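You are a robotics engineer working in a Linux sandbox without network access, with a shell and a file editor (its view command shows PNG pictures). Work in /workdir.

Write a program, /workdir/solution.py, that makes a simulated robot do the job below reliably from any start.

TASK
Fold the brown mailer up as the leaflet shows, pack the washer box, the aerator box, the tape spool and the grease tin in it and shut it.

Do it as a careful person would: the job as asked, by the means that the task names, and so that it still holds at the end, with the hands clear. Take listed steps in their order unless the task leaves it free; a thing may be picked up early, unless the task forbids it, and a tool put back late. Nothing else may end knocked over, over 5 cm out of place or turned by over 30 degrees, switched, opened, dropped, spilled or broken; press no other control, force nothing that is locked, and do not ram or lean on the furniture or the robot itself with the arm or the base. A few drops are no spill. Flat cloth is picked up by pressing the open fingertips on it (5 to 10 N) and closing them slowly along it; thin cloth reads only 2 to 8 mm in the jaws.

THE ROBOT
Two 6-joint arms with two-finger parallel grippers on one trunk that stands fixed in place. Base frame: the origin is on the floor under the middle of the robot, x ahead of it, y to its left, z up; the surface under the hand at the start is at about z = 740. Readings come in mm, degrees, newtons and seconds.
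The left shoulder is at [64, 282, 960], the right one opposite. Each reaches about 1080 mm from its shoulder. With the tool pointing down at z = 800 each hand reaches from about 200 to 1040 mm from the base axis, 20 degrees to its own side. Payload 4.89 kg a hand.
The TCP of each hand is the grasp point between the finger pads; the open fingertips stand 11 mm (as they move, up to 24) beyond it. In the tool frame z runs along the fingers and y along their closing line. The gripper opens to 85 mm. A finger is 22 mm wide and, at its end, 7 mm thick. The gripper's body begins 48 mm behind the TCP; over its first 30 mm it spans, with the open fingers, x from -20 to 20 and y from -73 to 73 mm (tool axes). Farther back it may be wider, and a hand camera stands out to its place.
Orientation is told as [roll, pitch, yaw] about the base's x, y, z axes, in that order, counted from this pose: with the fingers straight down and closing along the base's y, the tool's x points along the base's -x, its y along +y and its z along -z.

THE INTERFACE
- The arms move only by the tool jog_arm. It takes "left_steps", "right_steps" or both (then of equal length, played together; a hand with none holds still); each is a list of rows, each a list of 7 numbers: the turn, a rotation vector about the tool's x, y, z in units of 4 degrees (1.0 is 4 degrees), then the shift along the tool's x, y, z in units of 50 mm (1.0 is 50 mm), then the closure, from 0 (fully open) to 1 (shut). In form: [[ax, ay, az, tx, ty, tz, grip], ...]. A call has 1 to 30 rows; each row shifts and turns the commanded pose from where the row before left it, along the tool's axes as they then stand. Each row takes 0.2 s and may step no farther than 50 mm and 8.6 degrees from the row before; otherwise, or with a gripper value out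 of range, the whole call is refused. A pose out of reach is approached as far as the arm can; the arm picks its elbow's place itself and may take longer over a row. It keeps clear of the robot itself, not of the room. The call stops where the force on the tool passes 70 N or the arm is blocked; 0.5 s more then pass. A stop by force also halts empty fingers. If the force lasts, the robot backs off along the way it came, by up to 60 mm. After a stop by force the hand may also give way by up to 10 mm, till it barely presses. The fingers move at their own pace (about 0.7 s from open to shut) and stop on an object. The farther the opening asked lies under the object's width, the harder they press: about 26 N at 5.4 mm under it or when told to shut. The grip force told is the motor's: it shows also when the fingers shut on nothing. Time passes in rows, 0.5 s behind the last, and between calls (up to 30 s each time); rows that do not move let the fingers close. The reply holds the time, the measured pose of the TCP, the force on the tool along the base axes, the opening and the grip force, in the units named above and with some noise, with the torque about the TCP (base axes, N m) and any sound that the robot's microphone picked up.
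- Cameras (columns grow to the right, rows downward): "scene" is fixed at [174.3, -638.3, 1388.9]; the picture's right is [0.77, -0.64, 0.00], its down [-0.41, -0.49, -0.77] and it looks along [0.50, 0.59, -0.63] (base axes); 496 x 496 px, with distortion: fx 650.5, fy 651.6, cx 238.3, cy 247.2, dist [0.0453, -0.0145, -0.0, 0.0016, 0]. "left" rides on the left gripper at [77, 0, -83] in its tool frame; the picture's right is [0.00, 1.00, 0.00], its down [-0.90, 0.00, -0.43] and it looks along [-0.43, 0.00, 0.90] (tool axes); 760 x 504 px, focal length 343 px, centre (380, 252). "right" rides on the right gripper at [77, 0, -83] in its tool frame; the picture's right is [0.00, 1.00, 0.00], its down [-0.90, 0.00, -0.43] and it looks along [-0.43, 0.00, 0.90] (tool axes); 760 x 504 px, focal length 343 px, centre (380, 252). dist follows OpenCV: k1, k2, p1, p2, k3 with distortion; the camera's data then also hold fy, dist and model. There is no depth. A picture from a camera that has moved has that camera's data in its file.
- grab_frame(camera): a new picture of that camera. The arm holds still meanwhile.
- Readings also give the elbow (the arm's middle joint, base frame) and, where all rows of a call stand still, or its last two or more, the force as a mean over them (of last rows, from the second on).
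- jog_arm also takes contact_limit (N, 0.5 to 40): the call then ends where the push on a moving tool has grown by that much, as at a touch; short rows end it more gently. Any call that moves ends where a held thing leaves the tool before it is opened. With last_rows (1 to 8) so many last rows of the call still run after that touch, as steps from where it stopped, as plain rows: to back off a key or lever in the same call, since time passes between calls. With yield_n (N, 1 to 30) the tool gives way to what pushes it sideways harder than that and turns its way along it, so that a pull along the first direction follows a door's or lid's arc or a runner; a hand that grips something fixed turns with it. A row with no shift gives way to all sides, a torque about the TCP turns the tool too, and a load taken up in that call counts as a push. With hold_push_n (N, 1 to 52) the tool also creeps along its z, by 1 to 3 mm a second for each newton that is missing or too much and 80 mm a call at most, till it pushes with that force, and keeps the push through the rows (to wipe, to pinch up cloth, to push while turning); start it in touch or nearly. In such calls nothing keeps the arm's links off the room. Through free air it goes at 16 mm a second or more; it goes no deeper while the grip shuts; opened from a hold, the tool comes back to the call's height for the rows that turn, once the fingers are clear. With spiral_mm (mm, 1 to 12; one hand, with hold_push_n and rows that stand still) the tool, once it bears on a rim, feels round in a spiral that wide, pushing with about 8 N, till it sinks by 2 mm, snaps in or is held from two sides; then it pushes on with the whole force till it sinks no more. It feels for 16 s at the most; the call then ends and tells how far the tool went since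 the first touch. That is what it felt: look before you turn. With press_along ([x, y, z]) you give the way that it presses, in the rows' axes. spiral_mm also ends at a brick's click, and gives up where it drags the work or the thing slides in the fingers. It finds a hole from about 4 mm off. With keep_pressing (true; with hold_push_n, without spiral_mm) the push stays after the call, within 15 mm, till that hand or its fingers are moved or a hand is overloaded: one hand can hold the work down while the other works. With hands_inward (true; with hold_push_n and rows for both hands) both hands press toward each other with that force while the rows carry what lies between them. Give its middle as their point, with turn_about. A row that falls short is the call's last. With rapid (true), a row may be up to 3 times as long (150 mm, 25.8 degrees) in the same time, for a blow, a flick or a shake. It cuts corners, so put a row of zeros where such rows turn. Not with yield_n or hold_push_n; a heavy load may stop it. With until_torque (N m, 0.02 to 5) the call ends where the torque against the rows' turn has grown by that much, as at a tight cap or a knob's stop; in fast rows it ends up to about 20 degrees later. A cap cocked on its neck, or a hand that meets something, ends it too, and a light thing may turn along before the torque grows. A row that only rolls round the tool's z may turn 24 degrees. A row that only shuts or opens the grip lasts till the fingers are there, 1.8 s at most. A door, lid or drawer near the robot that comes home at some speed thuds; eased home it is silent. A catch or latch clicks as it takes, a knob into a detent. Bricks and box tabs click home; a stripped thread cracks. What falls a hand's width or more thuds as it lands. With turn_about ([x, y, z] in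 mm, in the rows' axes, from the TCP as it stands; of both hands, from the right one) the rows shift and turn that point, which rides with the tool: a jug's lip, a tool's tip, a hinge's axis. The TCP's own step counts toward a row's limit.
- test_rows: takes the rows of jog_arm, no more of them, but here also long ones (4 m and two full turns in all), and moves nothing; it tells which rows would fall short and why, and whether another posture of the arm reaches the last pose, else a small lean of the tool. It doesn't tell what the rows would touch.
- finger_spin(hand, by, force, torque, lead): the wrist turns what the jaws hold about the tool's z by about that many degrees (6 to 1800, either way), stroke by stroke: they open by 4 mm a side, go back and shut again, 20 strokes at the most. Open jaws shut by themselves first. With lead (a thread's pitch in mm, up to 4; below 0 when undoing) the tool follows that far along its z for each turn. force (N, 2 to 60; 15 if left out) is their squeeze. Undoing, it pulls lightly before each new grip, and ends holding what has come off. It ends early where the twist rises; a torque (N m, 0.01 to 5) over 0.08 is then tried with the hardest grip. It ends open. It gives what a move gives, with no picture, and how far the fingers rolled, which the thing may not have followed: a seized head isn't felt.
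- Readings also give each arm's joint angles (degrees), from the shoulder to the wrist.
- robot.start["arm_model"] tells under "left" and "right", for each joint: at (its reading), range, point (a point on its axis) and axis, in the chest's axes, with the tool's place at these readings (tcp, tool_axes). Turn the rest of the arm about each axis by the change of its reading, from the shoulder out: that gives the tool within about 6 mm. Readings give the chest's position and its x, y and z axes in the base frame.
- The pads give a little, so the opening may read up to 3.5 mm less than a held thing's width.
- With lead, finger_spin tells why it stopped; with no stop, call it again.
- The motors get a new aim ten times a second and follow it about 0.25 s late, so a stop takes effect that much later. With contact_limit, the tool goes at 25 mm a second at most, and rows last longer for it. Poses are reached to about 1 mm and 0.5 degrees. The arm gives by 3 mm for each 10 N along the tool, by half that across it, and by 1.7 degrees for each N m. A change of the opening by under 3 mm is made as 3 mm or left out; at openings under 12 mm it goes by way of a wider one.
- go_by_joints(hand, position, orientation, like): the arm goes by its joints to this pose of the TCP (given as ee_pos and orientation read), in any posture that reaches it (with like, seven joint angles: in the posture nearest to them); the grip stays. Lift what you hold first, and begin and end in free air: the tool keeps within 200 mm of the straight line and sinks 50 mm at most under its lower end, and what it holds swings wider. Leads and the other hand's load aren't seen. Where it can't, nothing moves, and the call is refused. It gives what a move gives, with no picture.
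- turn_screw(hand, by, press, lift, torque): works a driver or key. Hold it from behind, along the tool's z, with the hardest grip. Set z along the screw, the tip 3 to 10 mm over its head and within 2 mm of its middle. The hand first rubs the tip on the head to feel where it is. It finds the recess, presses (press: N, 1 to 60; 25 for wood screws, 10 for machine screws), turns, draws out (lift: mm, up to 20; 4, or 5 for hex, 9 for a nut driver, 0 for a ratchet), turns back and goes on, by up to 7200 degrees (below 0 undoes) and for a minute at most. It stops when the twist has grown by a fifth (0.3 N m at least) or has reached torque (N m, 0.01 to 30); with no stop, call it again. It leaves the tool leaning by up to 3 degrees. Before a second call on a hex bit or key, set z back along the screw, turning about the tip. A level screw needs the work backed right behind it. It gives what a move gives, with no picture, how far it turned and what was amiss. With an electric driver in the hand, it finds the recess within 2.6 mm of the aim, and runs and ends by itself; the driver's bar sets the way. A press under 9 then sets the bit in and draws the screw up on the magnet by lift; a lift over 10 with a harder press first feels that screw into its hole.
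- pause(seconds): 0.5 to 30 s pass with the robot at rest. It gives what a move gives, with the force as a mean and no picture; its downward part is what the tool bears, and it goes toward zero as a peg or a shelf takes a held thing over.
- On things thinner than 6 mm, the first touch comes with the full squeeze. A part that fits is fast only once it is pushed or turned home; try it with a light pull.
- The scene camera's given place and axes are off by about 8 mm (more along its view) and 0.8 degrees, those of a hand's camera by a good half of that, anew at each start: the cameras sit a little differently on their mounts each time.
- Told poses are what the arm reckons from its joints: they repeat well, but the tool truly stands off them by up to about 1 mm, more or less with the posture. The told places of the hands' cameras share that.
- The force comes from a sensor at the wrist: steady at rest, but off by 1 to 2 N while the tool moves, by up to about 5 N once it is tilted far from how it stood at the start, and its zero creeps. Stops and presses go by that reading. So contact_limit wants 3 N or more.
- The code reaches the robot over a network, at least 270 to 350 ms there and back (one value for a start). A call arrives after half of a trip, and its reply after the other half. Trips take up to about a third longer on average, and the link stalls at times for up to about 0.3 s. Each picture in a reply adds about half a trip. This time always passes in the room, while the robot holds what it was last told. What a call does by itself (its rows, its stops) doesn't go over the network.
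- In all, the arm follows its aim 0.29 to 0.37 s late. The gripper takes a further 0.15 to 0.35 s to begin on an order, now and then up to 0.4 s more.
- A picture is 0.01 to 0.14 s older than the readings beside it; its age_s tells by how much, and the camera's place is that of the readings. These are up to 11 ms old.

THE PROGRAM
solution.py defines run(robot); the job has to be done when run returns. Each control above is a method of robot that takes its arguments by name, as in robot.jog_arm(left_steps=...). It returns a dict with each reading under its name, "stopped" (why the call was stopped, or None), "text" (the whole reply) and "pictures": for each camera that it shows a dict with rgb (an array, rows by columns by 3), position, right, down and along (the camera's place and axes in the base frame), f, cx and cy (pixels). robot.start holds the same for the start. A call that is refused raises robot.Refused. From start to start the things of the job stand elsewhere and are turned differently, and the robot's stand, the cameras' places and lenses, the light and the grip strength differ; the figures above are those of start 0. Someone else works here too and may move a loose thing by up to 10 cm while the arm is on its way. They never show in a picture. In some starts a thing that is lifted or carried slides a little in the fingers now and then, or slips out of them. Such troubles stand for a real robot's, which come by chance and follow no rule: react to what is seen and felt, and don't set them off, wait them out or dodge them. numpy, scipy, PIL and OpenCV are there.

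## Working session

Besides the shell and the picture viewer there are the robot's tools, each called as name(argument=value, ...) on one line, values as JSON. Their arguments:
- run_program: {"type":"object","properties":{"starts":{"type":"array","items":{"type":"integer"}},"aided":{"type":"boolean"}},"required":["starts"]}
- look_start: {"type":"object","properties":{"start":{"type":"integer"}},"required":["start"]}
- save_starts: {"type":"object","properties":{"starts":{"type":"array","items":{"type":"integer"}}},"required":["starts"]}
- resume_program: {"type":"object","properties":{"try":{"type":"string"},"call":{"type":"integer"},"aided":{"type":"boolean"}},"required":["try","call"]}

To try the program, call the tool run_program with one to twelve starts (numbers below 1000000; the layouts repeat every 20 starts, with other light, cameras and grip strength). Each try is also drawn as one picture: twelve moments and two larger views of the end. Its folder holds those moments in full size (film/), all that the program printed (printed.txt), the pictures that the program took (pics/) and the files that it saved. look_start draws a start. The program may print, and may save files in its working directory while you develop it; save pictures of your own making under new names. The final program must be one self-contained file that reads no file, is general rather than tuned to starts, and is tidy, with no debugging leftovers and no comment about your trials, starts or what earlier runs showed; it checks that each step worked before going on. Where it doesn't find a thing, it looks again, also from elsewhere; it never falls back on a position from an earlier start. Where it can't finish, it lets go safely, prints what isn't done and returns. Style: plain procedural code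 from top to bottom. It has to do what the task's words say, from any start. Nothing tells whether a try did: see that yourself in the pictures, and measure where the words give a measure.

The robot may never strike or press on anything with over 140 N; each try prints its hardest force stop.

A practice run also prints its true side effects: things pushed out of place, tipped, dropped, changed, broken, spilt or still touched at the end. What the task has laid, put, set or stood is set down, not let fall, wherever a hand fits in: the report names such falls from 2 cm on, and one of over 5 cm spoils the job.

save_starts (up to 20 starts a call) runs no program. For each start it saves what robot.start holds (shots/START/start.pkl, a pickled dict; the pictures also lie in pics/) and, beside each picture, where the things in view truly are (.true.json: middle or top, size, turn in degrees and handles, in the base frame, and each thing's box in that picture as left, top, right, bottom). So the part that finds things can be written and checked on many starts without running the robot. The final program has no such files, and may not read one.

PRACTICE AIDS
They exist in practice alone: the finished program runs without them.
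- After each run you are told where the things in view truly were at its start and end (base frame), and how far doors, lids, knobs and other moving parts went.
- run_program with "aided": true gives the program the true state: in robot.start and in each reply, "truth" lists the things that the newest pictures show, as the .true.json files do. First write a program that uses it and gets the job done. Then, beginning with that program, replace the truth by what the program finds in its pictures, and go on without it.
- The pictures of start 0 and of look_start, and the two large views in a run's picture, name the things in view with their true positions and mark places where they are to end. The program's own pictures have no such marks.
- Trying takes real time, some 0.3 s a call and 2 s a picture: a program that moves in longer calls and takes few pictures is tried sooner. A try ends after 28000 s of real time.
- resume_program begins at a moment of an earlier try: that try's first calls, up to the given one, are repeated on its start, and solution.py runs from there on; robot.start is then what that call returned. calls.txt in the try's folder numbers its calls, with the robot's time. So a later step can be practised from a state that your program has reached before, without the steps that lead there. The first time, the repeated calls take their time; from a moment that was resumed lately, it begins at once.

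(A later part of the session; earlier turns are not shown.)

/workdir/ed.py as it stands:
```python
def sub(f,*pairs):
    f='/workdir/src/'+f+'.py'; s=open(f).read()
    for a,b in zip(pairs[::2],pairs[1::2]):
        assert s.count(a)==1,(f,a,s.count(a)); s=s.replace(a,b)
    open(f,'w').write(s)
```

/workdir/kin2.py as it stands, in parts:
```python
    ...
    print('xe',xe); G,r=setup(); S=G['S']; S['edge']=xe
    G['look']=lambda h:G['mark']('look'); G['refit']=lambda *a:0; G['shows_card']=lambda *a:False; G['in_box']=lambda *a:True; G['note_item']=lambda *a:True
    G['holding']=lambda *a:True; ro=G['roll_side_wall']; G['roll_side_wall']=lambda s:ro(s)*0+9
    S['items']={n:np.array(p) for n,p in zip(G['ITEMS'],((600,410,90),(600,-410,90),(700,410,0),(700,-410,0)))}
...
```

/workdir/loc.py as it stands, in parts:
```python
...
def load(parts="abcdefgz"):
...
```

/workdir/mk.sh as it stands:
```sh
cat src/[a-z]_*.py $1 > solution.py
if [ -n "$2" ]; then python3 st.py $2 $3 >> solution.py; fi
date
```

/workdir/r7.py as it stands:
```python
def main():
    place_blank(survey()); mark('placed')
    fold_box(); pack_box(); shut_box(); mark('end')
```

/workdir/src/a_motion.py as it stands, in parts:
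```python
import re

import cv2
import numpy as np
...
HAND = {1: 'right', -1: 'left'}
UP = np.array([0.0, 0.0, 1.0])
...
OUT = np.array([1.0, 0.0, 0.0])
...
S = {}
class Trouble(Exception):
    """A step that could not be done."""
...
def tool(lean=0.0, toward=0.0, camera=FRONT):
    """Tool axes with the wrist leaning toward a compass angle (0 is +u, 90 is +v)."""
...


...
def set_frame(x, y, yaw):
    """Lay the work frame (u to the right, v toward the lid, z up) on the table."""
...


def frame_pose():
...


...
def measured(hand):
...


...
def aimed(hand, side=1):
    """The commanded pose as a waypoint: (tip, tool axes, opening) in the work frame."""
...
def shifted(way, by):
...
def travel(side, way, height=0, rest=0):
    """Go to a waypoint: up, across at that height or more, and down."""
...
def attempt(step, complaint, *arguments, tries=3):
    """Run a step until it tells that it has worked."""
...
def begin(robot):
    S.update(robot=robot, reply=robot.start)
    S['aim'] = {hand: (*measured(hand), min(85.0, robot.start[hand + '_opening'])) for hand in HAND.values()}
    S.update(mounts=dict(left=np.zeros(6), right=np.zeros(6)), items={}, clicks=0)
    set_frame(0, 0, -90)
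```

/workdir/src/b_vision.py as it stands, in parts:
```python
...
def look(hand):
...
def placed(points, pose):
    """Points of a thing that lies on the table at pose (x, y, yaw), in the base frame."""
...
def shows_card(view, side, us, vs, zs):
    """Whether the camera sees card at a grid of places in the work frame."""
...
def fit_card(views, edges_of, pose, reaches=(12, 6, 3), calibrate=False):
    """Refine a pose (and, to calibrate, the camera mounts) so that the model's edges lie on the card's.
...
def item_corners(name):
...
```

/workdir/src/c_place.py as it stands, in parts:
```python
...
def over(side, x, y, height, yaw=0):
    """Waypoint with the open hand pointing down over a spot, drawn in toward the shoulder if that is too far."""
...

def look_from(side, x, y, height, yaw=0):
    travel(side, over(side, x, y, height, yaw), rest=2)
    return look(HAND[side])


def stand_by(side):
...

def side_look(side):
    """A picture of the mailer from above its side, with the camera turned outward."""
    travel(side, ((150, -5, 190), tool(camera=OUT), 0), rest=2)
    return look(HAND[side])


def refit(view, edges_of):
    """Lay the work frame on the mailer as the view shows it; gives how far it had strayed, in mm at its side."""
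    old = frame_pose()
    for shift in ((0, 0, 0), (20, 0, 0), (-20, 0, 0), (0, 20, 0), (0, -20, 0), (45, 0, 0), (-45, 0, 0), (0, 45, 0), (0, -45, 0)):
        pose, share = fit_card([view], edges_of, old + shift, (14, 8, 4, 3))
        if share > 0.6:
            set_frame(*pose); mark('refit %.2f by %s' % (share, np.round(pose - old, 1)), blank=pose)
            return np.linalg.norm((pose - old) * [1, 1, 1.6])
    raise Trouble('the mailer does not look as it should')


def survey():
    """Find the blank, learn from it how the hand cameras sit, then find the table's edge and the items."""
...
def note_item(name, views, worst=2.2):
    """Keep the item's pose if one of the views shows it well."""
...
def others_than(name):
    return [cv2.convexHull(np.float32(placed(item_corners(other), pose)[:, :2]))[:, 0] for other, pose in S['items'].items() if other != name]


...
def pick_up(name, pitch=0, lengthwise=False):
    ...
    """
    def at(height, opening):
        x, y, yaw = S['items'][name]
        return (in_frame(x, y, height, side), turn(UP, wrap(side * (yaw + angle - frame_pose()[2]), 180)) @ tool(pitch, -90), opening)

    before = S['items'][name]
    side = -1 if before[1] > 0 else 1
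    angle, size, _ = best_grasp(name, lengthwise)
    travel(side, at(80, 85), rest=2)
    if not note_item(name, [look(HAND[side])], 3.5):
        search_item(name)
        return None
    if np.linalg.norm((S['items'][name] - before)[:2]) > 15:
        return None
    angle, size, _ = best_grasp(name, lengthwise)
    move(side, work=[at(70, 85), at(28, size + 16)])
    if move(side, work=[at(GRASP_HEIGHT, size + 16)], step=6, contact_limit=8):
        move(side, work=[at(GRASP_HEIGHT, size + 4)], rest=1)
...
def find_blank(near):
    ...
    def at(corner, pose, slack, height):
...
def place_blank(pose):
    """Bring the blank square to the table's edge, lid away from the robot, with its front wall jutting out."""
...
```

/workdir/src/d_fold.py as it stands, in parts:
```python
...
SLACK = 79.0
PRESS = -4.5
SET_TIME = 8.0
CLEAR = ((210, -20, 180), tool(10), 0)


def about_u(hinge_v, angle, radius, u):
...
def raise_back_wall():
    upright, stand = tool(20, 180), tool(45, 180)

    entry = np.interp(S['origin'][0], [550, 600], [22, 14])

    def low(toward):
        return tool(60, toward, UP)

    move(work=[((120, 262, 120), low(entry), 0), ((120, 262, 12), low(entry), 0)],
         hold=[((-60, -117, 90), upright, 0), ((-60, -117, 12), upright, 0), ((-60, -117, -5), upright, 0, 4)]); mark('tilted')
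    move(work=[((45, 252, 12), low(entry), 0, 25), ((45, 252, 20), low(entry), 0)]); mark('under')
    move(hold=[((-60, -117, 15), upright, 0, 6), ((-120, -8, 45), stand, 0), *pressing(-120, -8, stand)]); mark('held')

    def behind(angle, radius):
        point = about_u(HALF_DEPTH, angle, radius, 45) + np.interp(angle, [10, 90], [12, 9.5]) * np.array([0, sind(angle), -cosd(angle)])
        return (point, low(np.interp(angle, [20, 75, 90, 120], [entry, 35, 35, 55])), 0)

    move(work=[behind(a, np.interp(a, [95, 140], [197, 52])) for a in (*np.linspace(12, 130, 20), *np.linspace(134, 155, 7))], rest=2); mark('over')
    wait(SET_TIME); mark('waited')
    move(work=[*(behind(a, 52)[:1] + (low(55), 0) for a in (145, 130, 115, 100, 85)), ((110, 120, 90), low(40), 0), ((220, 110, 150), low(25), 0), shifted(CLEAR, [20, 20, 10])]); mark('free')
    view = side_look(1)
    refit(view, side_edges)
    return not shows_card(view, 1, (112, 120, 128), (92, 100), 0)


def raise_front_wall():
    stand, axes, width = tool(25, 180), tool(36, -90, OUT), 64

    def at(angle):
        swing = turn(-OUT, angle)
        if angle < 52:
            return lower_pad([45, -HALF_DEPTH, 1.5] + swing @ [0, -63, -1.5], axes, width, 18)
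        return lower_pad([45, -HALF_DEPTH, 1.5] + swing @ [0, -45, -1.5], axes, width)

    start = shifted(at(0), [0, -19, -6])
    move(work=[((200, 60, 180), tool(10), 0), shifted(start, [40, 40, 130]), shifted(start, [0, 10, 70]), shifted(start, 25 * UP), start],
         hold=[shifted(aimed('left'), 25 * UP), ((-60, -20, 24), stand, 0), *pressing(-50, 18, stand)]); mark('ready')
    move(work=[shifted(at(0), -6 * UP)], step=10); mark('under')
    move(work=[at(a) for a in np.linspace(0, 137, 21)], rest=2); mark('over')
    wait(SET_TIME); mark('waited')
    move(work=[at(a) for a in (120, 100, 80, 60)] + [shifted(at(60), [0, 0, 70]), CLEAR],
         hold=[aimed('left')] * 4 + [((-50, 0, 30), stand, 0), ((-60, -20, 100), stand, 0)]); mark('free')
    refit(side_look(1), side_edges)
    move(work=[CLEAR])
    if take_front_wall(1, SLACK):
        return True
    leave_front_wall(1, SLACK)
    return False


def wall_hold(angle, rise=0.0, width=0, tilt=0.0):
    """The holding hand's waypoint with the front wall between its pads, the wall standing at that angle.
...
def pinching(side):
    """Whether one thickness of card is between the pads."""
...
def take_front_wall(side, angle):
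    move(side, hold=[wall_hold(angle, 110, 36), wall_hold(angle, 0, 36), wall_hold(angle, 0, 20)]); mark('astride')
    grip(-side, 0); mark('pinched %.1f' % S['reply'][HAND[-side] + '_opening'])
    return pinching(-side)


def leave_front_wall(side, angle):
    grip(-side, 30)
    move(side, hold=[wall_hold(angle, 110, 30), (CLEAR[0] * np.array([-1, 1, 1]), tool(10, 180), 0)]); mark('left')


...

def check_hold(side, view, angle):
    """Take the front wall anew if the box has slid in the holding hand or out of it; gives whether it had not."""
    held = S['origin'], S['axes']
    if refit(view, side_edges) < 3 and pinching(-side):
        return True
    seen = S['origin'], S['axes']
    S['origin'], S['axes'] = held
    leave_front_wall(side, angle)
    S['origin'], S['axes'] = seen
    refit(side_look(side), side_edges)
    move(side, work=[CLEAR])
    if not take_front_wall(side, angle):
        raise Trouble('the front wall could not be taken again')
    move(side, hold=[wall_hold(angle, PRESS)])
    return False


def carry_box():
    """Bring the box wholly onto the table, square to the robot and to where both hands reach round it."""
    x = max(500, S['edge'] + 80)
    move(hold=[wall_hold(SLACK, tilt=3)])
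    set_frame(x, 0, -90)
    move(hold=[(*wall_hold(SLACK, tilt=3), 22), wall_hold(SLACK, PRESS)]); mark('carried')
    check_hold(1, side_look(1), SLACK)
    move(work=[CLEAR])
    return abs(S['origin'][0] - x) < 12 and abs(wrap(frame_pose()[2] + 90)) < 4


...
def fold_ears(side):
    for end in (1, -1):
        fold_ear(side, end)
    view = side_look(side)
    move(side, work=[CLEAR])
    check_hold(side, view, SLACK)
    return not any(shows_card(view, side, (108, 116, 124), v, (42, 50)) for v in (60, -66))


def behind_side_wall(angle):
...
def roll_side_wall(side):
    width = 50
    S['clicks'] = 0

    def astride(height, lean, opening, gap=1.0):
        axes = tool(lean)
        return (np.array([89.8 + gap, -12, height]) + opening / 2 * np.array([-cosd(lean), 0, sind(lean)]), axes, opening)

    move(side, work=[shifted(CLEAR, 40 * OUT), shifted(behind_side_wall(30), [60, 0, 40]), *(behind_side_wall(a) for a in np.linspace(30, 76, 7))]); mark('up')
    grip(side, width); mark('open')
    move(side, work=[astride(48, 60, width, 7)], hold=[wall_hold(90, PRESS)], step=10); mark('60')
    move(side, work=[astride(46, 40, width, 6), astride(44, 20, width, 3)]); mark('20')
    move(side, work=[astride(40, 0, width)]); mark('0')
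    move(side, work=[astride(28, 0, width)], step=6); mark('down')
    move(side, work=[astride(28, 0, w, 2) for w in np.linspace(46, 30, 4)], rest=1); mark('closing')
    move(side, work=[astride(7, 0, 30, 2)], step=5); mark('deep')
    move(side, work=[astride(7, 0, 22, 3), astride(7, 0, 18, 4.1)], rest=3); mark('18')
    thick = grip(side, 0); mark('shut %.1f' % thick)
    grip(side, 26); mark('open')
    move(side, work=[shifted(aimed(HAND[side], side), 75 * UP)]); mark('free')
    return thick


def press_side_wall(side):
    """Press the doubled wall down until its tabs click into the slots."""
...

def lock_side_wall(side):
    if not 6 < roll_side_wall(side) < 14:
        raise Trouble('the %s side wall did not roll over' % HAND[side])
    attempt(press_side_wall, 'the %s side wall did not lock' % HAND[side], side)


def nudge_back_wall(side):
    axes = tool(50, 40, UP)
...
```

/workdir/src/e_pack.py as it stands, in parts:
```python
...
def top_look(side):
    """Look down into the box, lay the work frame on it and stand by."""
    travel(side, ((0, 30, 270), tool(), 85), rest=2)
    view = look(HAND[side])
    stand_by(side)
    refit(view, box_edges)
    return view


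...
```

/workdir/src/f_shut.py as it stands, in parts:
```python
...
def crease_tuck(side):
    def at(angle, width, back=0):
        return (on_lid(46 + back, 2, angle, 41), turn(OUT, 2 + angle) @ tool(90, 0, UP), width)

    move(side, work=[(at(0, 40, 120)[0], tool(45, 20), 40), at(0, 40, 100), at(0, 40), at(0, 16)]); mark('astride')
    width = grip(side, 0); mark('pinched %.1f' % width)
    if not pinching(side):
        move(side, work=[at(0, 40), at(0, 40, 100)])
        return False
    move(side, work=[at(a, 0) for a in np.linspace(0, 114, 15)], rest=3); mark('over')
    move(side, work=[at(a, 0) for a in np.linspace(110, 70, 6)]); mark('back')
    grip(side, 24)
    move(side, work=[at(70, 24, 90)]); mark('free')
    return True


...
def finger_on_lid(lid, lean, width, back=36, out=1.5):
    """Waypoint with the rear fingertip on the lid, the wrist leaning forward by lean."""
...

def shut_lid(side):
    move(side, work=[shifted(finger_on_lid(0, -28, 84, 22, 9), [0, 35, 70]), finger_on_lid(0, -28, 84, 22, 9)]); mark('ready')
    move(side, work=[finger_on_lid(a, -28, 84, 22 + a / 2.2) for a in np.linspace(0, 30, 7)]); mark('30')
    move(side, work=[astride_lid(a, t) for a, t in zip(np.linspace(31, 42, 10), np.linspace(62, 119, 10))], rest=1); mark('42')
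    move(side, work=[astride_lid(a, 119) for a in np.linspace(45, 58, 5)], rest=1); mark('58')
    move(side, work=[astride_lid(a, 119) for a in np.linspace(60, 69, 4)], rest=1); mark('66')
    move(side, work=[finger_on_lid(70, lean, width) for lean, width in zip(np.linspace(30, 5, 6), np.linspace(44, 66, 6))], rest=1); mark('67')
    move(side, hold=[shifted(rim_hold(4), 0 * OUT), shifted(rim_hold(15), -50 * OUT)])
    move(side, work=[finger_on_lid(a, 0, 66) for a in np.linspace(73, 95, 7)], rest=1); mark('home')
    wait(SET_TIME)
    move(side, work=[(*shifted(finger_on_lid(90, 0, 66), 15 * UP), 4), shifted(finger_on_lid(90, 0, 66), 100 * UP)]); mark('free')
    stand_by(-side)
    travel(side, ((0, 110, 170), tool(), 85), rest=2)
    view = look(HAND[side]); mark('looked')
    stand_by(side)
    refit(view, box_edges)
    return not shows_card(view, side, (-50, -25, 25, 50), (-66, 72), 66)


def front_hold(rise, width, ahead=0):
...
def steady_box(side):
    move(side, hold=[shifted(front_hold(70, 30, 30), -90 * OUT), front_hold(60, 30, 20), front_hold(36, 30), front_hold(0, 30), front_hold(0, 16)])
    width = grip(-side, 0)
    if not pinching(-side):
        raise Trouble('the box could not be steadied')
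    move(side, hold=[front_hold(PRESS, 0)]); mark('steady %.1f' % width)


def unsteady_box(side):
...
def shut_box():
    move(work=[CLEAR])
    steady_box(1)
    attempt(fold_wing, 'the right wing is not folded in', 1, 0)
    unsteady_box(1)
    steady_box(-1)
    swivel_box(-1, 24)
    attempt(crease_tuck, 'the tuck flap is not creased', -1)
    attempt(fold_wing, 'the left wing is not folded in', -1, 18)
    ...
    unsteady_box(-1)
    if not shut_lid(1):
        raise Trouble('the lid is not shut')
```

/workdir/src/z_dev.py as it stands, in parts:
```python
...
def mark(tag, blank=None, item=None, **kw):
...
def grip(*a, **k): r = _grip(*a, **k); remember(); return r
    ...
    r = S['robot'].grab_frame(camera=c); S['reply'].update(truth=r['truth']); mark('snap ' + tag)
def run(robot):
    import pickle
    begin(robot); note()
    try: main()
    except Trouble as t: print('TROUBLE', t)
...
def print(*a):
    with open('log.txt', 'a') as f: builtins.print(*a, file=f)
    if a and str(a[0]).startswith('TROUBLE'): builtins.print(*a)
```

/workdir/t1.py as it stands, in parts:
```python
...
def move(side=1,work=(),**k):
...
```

View /workdir/v/a.png

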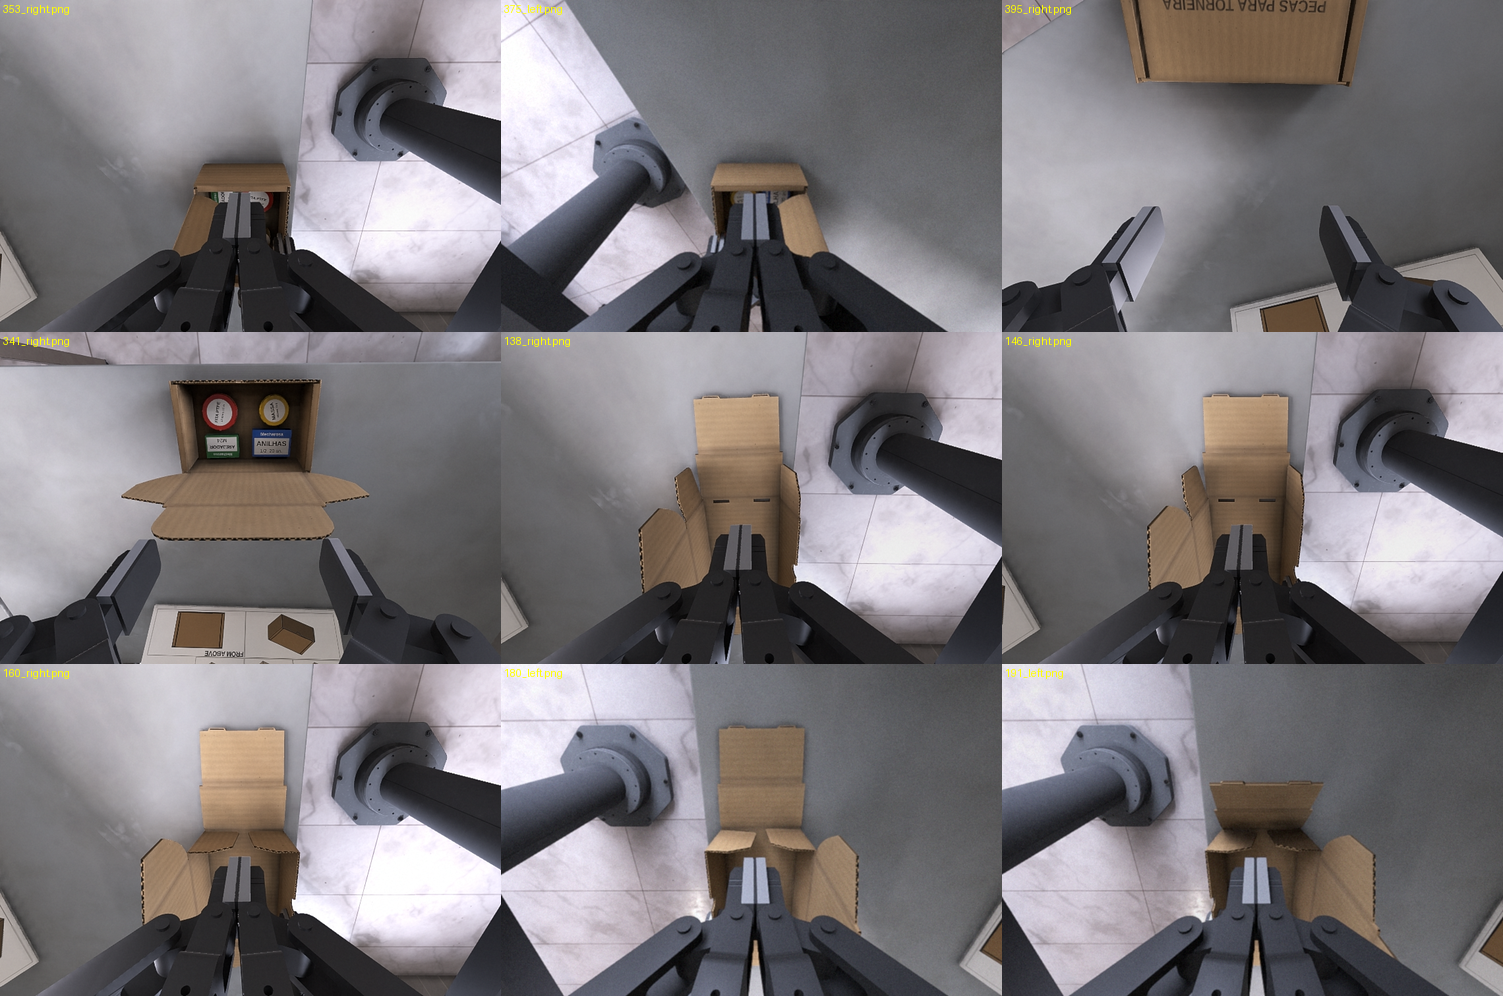

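```bash
cd /workdir && cp -r src src_v2 && python3 - <<'EOF'
from ed import sub
sub('c_place', '''def side_look(side):
    """A picture of the mailer from above its side, with the camera turned outward."""
    travel(side, ((150, -5, 190), tool(camera=OUT), 0), rest=2)
    return look(HAND[side])


def refit(view, edges_of):
    """Lay the work frame on the mailer as the view shows it; gives how far it had strayed, in mm at its side."""
    old = frame_pose()
    for shift in ((0, 0, 0), (20, 0, 0), (-20, 0, 0), (0, 20, 0), (0, -20, 0), (45, 0, 0), (-45, 0, 0), (0, 45, 0), (0, -45, 0)):
        pose, share = fit_card([view], edges_of, old + shift, (14, 8, 4, 3))
        if share > 0.6:
            set_frame(*pose); mark('refit %.2f by %s' % (share, np.round(pose - old, 1)), blank=pose)
            return np.linalg.norm((pose - old) * [1, 1, 1.6])
    raise Trouble('the mailer does not look as it should')
''', '''def look_at(side, way):
    travel(side, way, rest=2)
    return look(HAND[side])


def refit(view, edges_of):
    """Lay the work frame on the mailer if the view shows its edges; gives whether it does."""
    old = frame_pose()
    for shift in sorted(product((0, 22, -22, 45, -45), (0, 22, -22, 45, -45), [0]), key=np.linalg.norm):
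        pose, share = fit_card([view], edges_of, old + shift, (14, 8, 4, 3))
        if share > 0.7:
            set_frame(*pose); mark('refit %.2f by %s' % (share, np.round(pose - old, 1)), blank=pose)
            return True
    return False


def locate(side, way, edges_of):
    """Lay the work frame on the mailer as seen from a waypoint, or else from near it; gives the view."""
    for aside in ((0, 0, 0), (0, 0, 50), (30, -20, 20)):
        view = look_at(side, shifted(way, aside))
        if refit(view, edges_of):
            return view
    raise Trouble('the mailer does not look as it should')
''', '''def look_from(side, x, y, height, yaw=0):
    travel(side, over(side, x, y, height, yaw), rest=2)
    return look(HAND[side])
''', '''def look_from(side, x, y, height, yaw=0):
    return look_at(side, over(side, x, y, height, yaw))
''', '''def look_at(side, way):
    travel(side, way, rest=2)
    return look(HAND[side])


def refit''', 'def refit', '''def look_from(side''', '''def look_at(side, way):
    travel(side, way, rest=2)
    return look(HAND[side])


def look_from(side''', '''    travel(side, at(80, 85), rest=2)
    if not note_item(name, [look(HAND[side])], 3.5):''', '''    if not note_item(name, [look_at(side, at(80, 85))], 3.5):''',
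'''    return [cv2.convexHull(np.float32(placed(item_corners(other), pose)[:, :2]))[:, 0] for other, pose in S['items'].items() if other != name]''',
'''    """Outlines of what the fingers have to keep clear of when they take that item."""
    corners = [placed(item_corners(other), pose) for other, pose in S['items'].items() if other != name] + S['box']
    return [cv2.convexHull(np.float32(points[:, :2]))[:, 0] for points in corners]''')
sub('a_motion', 'import re\n', 'import re\nfrom itertools import product\n', "items={}, clicks=0)", "items={}, box=[], clicks=0)")
sub('d_fold', "CLEAR = ((210, -20, 180), tool(10), 0)\n", "CLEAR = ((210, -20, 180), tool(10), 0)\nSIDE_VIEW = ((150, -5, 190), tool(camera=OUT), 0)\n",
'''    view = side_look(1)
    refit(view, side_edges)
    return not shows_card(view, 1, (112, 120, 128), (92, 100), 0)
''', '''    view = look_at(1, SIDE_VIEW)
    if refit(view, side_edges) and not shows_card(view, 1, (112, 120, 128), (92, 100), 0):
        return True
    place_blank(find_blank(frame_pose()))
    return False
''', "    refit(side_look(1), side_edges)\n", "    locate(1, SIDE_VIEW, side_edges)\n",
'''def check_hold(side, view, angle):
    """Take the front wall anew if the box has slid in the holding hand or out of it; gives whether it had not."""
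    held = S['origin'], S['axes']
    if refit(view, side_edges) < 3 and pinching(-side):
        return True
    seen = S['origin'], S['axes']
    S['origin'], S['axes'] = held
    leave_front_wall(side, angle)
    S['origin'], S['axes'] = seen
    refit(side_look(side), side_edges)
    move(side, work=[CLEAR])
    if not take_front_wall(side, angle):
        raise Trouble('the front wall could not be taken again')
    move(side, hold=[wall_hold(angle, PRESS)])
    return False
''', '''def check_hold(side):
    """Look at the box, and take the front wall anew if it has slid in the holding hand or out of it; gives the view."""
    held = frame_pose()
    view = locate(side, SIDE_VIEW, side_edges)
    move(side, work=[CLEAR])
    seen = frame_pose()
    if np.linalg.norm((seen - held) * [1, 1, 1.6]) < 4.5 and pinching(-side):
        return view
    set_frame(*held)
    leave_front_wall(side, SLACK)
    set_frame(*seen)
    view = locate(side, SIDE_VIEW, side_edges)
    move(side, work=[CLEAR])
    if not take_front_wall(side, SLACK):
        raise Trouble('the front wall could not be taken again')
    move(side, hold=[wall_hold(SLACK, PRESS)])
    return view
''', '''    check_hold(1, side_look(1), SLACK)
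    move(work=[CLEAR])
''', '''    check_hold(1)
''', '''    view = side_look(side)
    move(side, work=[CLEAR])
    check_hold(side, view, SLACK)
''', '''    view = check_hold(side)
''', '''    view = side_look(side)
    move(side, work=[shifted(CLEAR, 30 * OUT)])
    if not shows_card(view, side, (206, 214), (-30, 0, 30), 0):
        return True
    check_hold(side, view, SLACK)
''', '''    view = look_at(side, SIDE_VIEW)
    move(side, work=[shifted(CLEAR, 30 * OUT)])
    if pinching(-side) and not shows_card(view, side, (206, 214), (-30, 0, 30), 0):
        return True
    check_hold(side)
''', "    width = 50\n    S['clicks'] = 0\n", '''    """Roll the inner wall over the ears and down into the box; gives whether the wall is doubled."""
    width = 50
''', "    return thick\n", "    return 6 < thick < 14\n",
'''def lock_side_wall(side):
    if not 6 < roll_side_wall(side) < 14:
        raise Trouble('the %s side wall did not roll over' % HAND[side])
    attempt(press_side_wall, 'the %s side wall did not lock' % HAND[side], side)
''', '''def lock_side_wall(side):
    S['clicks'] = 0
    for _ in range(3):
        if roll_side_wall(side) and (press_side_wall(side) or press_side_wall(side)):
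            return
    raise Trouble('the %s side wall is not locked' % HAND[side])
''')
sub('e_pack', '''    travel(side, ((0, 30, 270), tool(), 85), rest=2)
    view = look(HAND[side])
    stand_by(side)
    refit(view, box_edges)
    return view
''', '''    view = locate(side, ((0, 30, 270), tool(), 85), box_edges)
    stand_by(side)
    S['box'] = [placed(np.array(list(product((-120, 120), (-88, 88), [0]))), frame_pose())]
    return view
''')
sub('f_shut', '''    view = side_look(side)
''', '''    view = look_at(side, SIDE_VIEW)
''', '''    move(side, work=[finger_on_lid(a, 0, 66) for a in np.linspace(73, 95, 7)], rest=1); mark('home')
''', '''

def press_lid(side):
    """Press the lid home till its crease has set; gives whether it then lies flat, as seen from low at the side."""
    travel(side, finger_on_lid(73, 0, 66))
    move(side, work=[finger_on_lid(a, 0, 66) for a in np.linspace(77, 95, 6)], rest=1); mark('home')
''', '''    travel(side, ((0, 110, 170), tool(), 85), rest=2)
    view = look(HAND[side]); mark('looked')
    stand_by(side)
    refit(view, box_edges)
    return not shows_card(view, side, (-50, -25, 25, 50), (-66, 72), 66)
''', '''    view = look_at(side, ((160, -30, 50), tool(72, 0, UP), 85)); mark('looked')
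    stand_by(side)
    return shows_card(view, side, -78, (-40, -20), 55) and not shows_card(view, side, -78, (-44, -38, -32), 78)
''', '''    width = grip(-side, 0)
    if not pinching(-side):
        raise Trouble('the box could not be steadied')
    move(side, hold=[front_hold(PRESS, 0)]); mark('steady %.1f' % width)
''', '''    grip(-side, 0)
    if pinching(-side):
        move(side, hold=[front_hold(PRESS, 0)]); mark('steady')
        return True
    unsteady_box(side)
    top_look(side)
    return False
''', "    steady_box(1)\n", "    attempt(steady_box, 'the box could not be steadied', 1)\n", "\n    steady_box(-1)\n", "\n    attempt(steady_box, 'the box could not be steadied', -1)\n",
'''    if not shut_lid(1):
        raise Trouble('the lid is not shut')
''', '''    tuck_lid(1)
    attempt(press_lid, 'the lid does not stay shut', 1)
''', "def shut_lid(side):\n", '''def tuck_lid(side):
    """Swing the lid down with the tuck flap bent under, until the flap is behind the front wall."""
''', "    width = grip(side, 0); mark('pinched %.1f' % width)", "    grip(side, 0); mark('pinched')")
open('src/g_main.py','w').write('''
# ----------------------------------------------------------------- the job

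def let_go():
    """Set down what the hands hold, open them and draw them back."""
    for side, hand in HAND.items():
        S['aim'][hand] = (*measured(hand), S['aim'][hand][2])
        if S['reply'][hand + '_finger_force'] > 5 and S['reply'][hand + '_opening'] > 15:
            here = aimed(hand, side)
            move(side, work=[shifted(here, -here[0][2] * UP)], step=6, contact_limit=6)
        grip(side, min(85, S['reply'][hand + '_opening'] + 18))
        here = aimed(hand, side)
        move(side, work=[shifted(here, -90 * here[1][:, 2])], step=20)
        stand_by(side)


def run(robot):
    begin(robot)
    to_do = ['fold the mailer', 'pack the items', 'shut the mailer']
    try:
        place_blank(survey())
        for stage in (fold_box, pack_box, shut_box):
            stage()
            to_do.pop(0)
        print('The mailer is folded, packed and shut.')
    except (Trouble, robot.Refused) as trouble:
        print('Stopped: %s. Not done: %s.' % (trouble, ', '.join(to_do)))
        let_go()
''')
sub('z_dev', "def run(robot):\n", "_run = run\ndef run(robot):\n", "startswith('TROUBLE')", "startswith(('TROUBLE', 'Stopped', 'The mailer'))")
open('r7.py','w').write("def main():\n    _run(S['robot'])\n")
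EOF
grep -n "side_look" src/*.py; sed -i "s/G\['refit'\]=lambda \*a:0/G['refit']=lambda *a:True/; s/G\['shows_card'\]=lambda \*a:False/G['shows_card']=lambda *a:a[-1]==55/; s/ro(s)\*0+9/ro(s)*0+1/" kin2.py; python3 kin2.py | grep -v "gap 58\|low 32"
cat > vis7.py <<'EOF'
import numpy as np, json, glob, tools, loc, pickle
G=loc.load('abcde'); S=G['S']; G['mark']=lambda *a,**k: 0
d='036_start42'; ST=pickle.load(open('runs/%s/states.pkl'%d,'rb')); st=ST[max(ST)]
S['mounts']={k:np.array(v) for k,v in st[3].items()}; G['set_frame'](609,2,-90)
for f in ('259_right','276_left','341_right'):
    v=G['view_from'](f[4:],tools.load('runs/%s/pics/%s.png'%(d,f)))
    floor = np.stack(np.meshgrid(np.arange(-76, 77, 2), np.arange(-52, 53, 2), [20]), axis=-1)[:, :, 0]
    for n in G['ITEMS']:
        t=G['sample'](np.float32(G['tint_of'](v,n)),G['project'](v,G['placed'](floor,G['frame_pose']())))
        print(f,n,[4*int((t>k).sum()) for k in (.5,.4,.3,.2)], G['spot_item'](v,n))
EOF
python3 vis7.py
```

```text
xe 330
    raise_front_wall ready  r:own 18 w3-beam
    fold_wing free  r:step 30
    fold_wing free  l:step 25
    press_lid home  l:low 39
    <lambda> look  r:elbow 162 r:J4 120..261 r:J5 20..112 r:J6 246 r:step 26 r:low 31 r:own -28 w2-sho
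620.600000000006
xe 430
    fold_wing free  r:step 30
    fold_wing free  l:step 25
    press_lid home  l:low 39
    <lambda> look  r:elbow 161 r:J4 120..258 r:J5 20..111 r:J6 245 r:step 24 r:low 27 r:own -20 w1-beam
619.000000000006
xe 530
    raise_back_wall tilted  r:stretched 41
    raise_back_wall under  r:stretched 43
    raise_back_wall held  r:stretched 44
    raise_back_wall over  r:stretched 43
    raise_back_wall free  r:stretched 43
    nudge_back_wall nudged  r:stretched 47
    fold_wing free  r:step 27
    crease_tuck astride  l:stretched 27
    fold_wing ready  l:stretched 46
    fold_wing free  l:step 23
    press_lid home  l:low 39
    <lambda> look  r:J6 233 r:low 4
619.400000000006
259_right washer box [0, 0, 0, 0] (19.955943220180107, (np.float64(692.0860202636867), np.float64(409.65447273980476), np.float64(45.99938479166709)))
259_right aerator box [0, 0, 0, 0] (5.434157078108823, (np.float64(712.4082224779277), np.float64(-400.6677013455588), np.float64(145.9753253792006)))
259_right tape spool [0, 0, 0, 0] None
259_right grease tin [0, 0, 0, 0] None
276_left washer box [336, 388, 504, 620] (11.74277870367577, (np.float64(625.310443270107), np.float64(40.73158605249392), np.float64(60.08791136991231)))
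276_left aerator box [0, 0, 0, 0] (4.950931794359694, (np.float64(713.2160968339302), np.float64(-401.8289377962621), np.float64(152.40563748827498)))
276_left tape spool [0, 0, 0, 8] None
276_left grease tin [0, 0, 16, 100] (6.221690969739676, (np.float64(566.3748296126071), np.float64(62.193673314520595), np.float64(-24.067251291496667)))
341_right washer box [404, 452, 508, 664] (0.5569456191608285, (np.float64(636.7208819570276), np.float64(39.71919950292706), np.float64(88.95877491292975)))
341_right aerator box [288, 404, 536, 712] (0.5307118236178544, (np.float64(641.278061734906), np.float64(-36.57972330696642), np.float64(90.70363096687707)))
341_right tape spool [888, 944, 996, 1104] (0.5155302864832555, (np.float64(590.8605855595173), np.float64(-37.21362001535189), np.float64(0.2771626224963912)))
341_right grease tin [600, 696, 808, 888] (1.355964425588238, (np.float64(587.9146818639243), np.float64(41.786378592744356), np.float64(4.964818421810428)))
```

```bash
cd /workdir && python3 - <<'EOF'
from ed import sub
sub('f_shut', '''    stand_by(-side)
    view = look_at(side, ((160, -30, 50), tool(72, 0, UP), 85)); mark('looked')
    stand_by(side)
    return shows_card(view, side, -78, (-40, -20), 55) and not shows_card(view, side, -78, (-44, -38, -32), 78)
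''', '''    stand_by(side)
    view = look(HAND[-side]); mark('looked')
    return shows_card(view, side, 40, (-40, -20, 30), 64) and not shows_card(view, side, 78, (-46, -40, -34), 79)
''', "as seen from low at the side", "as the other hand sees it from the side", "    attempt(press_lid, 'the lid does not stay shut', 1)\n", "    attempt(press_lid, 'the lid does not stay shut', 1)\n    stand_by(-1)\n")
sub('e_pack', "frame_pose()))) > 0.5)", "frame_pose()))) > 0.42)")
EOF
sed -i "s/a\[-1\]==55/a[-1]==64/" kin2.py; python3 kin2.py | grep -v "gap 58\|low 32"; sh mk.sh r7.py; python3 -m pyflakes solution.py 2>&1 | head
```

```text
xe 330
    raise_front_wall ready  r:own 18 w3-beam
    fold_wing free  r:step 30
    fold_wing free  l:step 25
    press_lid home  l:low 39
612.1000000000043
xe 430
    fold_wing free  r:step 30
    fold_wing free  l:step 25
    press_lid home  l:low 39
610.5000000000043
xe 530
    raise_back_wall tilted  r:stretched 41
    raise_back_wall under  r:stretched 43
    raise_back_wall held  r:stretched 44
    raise_back_wall over  r:stretched 43
    raise_back_wall free  r:stretched 43
    nudge_back_wall nudged  r:stretched 47
    fold_wing free  r:step 27
    crease_tuck astride  l:stretched 27
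    fold_wing ready  l:stretched 46
    fold_wing free  l:step 23
    press_lid home  l:low 39
610.9000000000043
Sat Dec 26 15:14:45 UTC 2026
python3.13: No module named pyflakes
```

run_program(starts=[46,33], aided=true)

```text
start 46: the program ran to its end; ended at 396 s after 213 calls; force stops 0; side effects: none; picture: runs/037_start46/film.png
truly, at the start (base frame, mm): brown mailer middle [542.0, 30.0, 741.0], turned 125.0 degrees; washer box middle [525.0, 336.0, 749.0], turned 104.0 degrees; brown mailer inside top [539.0, 27.0, 743.0], turned 125.0 degrees; aerator box middle [424.0, -351.0, 749.0], turned -123.0 degrees; tape spool middle [399.0, 278.0, 748.0], turned -19.0 degrees; grease tin middle [591.0, -258.0, 748.0], turned -134.0 degrees; brown mailer left inner wall middle [650.0, -126.0, 741.0], turned to 0.0 degrees (shut 90.0, open 0.0); brown mailer right front ear middle [550.0, 170.0, 741.0], turned to -0.0 degrees (shut 90.0, open 0.0); brown mailer left wall top middle [630.0, -97.0, 741.0], turned to 0.0 degrees (shut 90.0, open 0.0); brown mailer front wall middle [614.0, 80.0, 741.0], turned to 0.0 degrees (shut 90.0, open 0.0); brown mailer left outer wall middle [610.0, -69.0, 741.0], turned to -0.0 degrees (shut 90.0, open 0.0); brown mailer left back ear middle [534.0, -110.0, 741.0], turned to 0.0 degrees (shut 90.0, open 0.0); mailer leaflet middle [910.0, 10.0, 873.0], turned -89.0 degrees; brown mailer left lid wing middle [456.0, -152.0, 741.0], turned to 0.0 degrees (shut 90.0, open 0.0); brown mailer right outer wall middle [473.0, 128.0, 741.0], turned to -0.0 degrees (shut 90.0, open 0.0); brown mailer right wall top middle [454.0, 157.0, 741.0], turned to 0.0 degrees (shut 90.0, open 0.0)
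truly, at the end (base frame, mm): brown mailer middle [524.0, 59.0, 742.0], turned 149.0 degrees; washer box middle [596.0, 410.0, 749.0], turned 90.0 degrees; brown mailer inside top [522.0, 56.0, 743.0], turned 149.0 degrees; aerator box middle [595.0, -411.0, 749.0], turned -90.0 degrees; tape spool middle [491.0, 410.0, 748.0], turned -18.0 degrees; grease tin middle [700.0, -411.0, 748.0], turned -133.0 degrees; brown mailer right front ear middle [473.0, 190.0, 742.0], turned to 0.0 degrees (shut 90.0, open 0.0); brown mailer left lid wing middle [521.0, -142.0, 742.0], turned to 0.0 degrees (shut 90.0, open 0.0); brown mailer front wall middle [569.0, 135.0, 742.0], turned to 0.0 degrees (shut 90.0, open 0.0); brown mailer tuck flap middle [393.0, -162.0, 742.0], turned to 0.0 degrees (shut 90.0, open 0.0); brown mailer right inner wall middle [361.0, 156.0, 742.0], turned to 0.0 degrees (shut 90.0, open 0.0); brown mailer right wall top middle [391.0, 139.0, 742.0], turned to 0.0 degrees (shut 90.0, open 0.0); brown mailer right outer wall middle [421.0, 121.0, 742.0], turned to 0.0 degrees (shut 90.0, open 0.0); brown mailer lid middle [435.0, -91.0, 742.0], turned to 0.0 degrees (shut 90.0, open 0.0); brown mailer left back ear middle [574.0, -71.0, 742.0], turned to 0.0 degrees (shut 90.0, open 0.0)
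truly, parts that move: brown mailer left inner wall turns from 90 (shut) to 0 (open) degrees: 0 at the start, 0 to 0 on the way, 0 at the end; brown mailer right front ear turns from 90 (shut) to 0 (open) degrees: -0 at the start, -0 to -0 on the way, 0 at the end; brown mailer left wall top turns from 90 (shut) to 0 (open) degrees: 0 at the start, 0 to 0 on the way, 0 at the end; brown mailer front wall turns from 90 (shut) to 0 (open) degrees: 0 at the start, 0 to 0 on the way, 0 at the end; brown mailer left outer wall turns from 90 (shut) to 0 (open) degrees: -0 at the start, -0 to -0 on the way, 0 at the end; brown mailer left back ear turns from 90 (shut) to 0 (open) degrees: 0 at the start, 0 to 0.1 on the way, 0 at the end; brown mailer left lid wing turns from 90 (shut) to 0 (open) degrees: 0 at the start, 0 to 0 on the way, 0 at the end; brown mailer right outer wall turns from 90 (shut) to 0 (open) degrees: -0 at the start, -0 to -0 on the way, 0 at the end
Stopped: the mailer could not be brought to the edge of the table. Not done: fold the mailer, pack the items, shut the mailer.

start 33: the program ran to its end; ended at 913 s after 391 calls; force stops 0; side effects: none; picture: runs/037_start33/film.png
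truly, at the start (base frame, mm): brown mailer middle [619.0, -80.0, 741.0], turned -70.0 degrees; washer box middle [900.0, 286.0, 749.0], turned -46.0 degrees; brown mailer inside top [623.0, -79.0, 743.0], turned -70.0 degrees; aerator box middle [514.0, -317.0, 749.0], turned -61.0 degrees; tape spool middle [577.0, 262.0, 748.0], turned -175.0 degrees; grease tin middle [487.0, -392.0, 748.0], turned -83.0 degrees; brown mailer right inner wall middle [682.0, -258.0, 741.0], turned to 0.0 degrees (shut 90.0, open 0.0); brown mailer right wall top middle [671.0, -226.0, 741.0], turned to 0.0 degrees (shut 90.0, open 0.0); brown mailer right front ear middle [574.0, -213.0, 741.0], turned to -0.0 degrees (shut 90.0, open 0.0); brown mailer right outer wall middle [659.0, -193.0, 741.0], turned to -0.0 degrees (shut 90.0, open 0.0); brown mailer left lid wing middle [750.0, 73.0, 741.0], turned to 0.0 degrees (shut 90.0, open 0.0); brown mailer left back ear middle [663.0, 53.0, 741.0], turned to 0.0 degrees (shut 90.0, open 0.0); brown mailer left inner wall middle [555.0, 98.0, 741.0], turned to 0.0 degrees (shut 90.0, open 0.0); brown mailer left wall top middle [567.0, 66.0, 741.0], turned to 0.0 degrees (shut 90.0, open 0.0); brown mailer left outer wall middle [579.0, 33.0, 741.0], turned to -0.0 degrees (shut 90.0, open 0.0); brown mailer right back ear middle [737.0, -154.0, 741.0], turned to 0.0 degrees (shut 90.0, open 0.0)
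truly, at the end (base frame, mm): brown mailer left wall top middle [546.0, 82.0, 804.0], turned to 92.8 degrees (shut 90.0, open 0.0); brown mailer right wall top middle [470.0, -71.0, 804.0], turned to 93.0 degrees (shut 90.0, open 0.0); brown mailer left outer wall middle [548.0, 85.0, 773.0], turned to 89.6 degrees (shut 90.0, open 0.0); brown mailer left inner wall middle [545.0, 79.0, 773.0], turned to 86.5 degrees (shut 90.0, open 0.0); brown mailer left lid wing middle [542.0, 72.0, 779.0], turned to 95.4 degrees (shut 90.0, open 0.0); brown mailer right outer wall middle [469.0, -74.0, 773.0], turned to 89.6 degrees (shut 90.0, open 0.0); brown mailer right inner wall middle [472.0, -67.0, 773.0], turned to 86.4 degrees (shut 90.0, open 0.0); brown mailer right lid wing middle [476.0, -62.0, 779.0], turned to 94.5 degrees (shut 90.0, open 0.0)
truly, parts that move: brown mailer right inner wall turns from 90 (shut) to 0 (open) degrees: 0 at the start, 0 to 107.5 on the way, 86.4 at the end; brown mailer right wall top turns from 90 (shut) to 0 (open) degrees: 0 at the start, 0 to 99.5 on the way, 93 at the end; brown mailer right front ear turns from 90 (shut) to 0 (open) degrees: -0 at the start, -0 to 146.6 on the way, 89.5 at the end; brown mailer right outer wall turns from 90 (shut) to 0 (open) degrees: -0 at the start, -0 to 90.4 on the way, 89.6 at the end; brown mailer left lid wing turns from 90 (shut) to 0 (open) degrees: 0 at the start, -0.3 to 163.4 on the way, 95.4 at the end; brown mailer left back ear turns from 90 (shut) to 0 (open) degrees: 0 at the start, -27.8 to 145.7 on the way, 89.5 at the end; brown mailer left inner wall turns from 90 (shut) to 0 (open) degrees: 0 at the start, 0 to 109 on the way, 86.5 at the end; brown mailer left wall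 top turns from 90 (shut) to 0 (open) degrees: 0 at the start, 0 to 99.4 on the way, 92.8 at the end
The mailer is folded, packed and shut.
```

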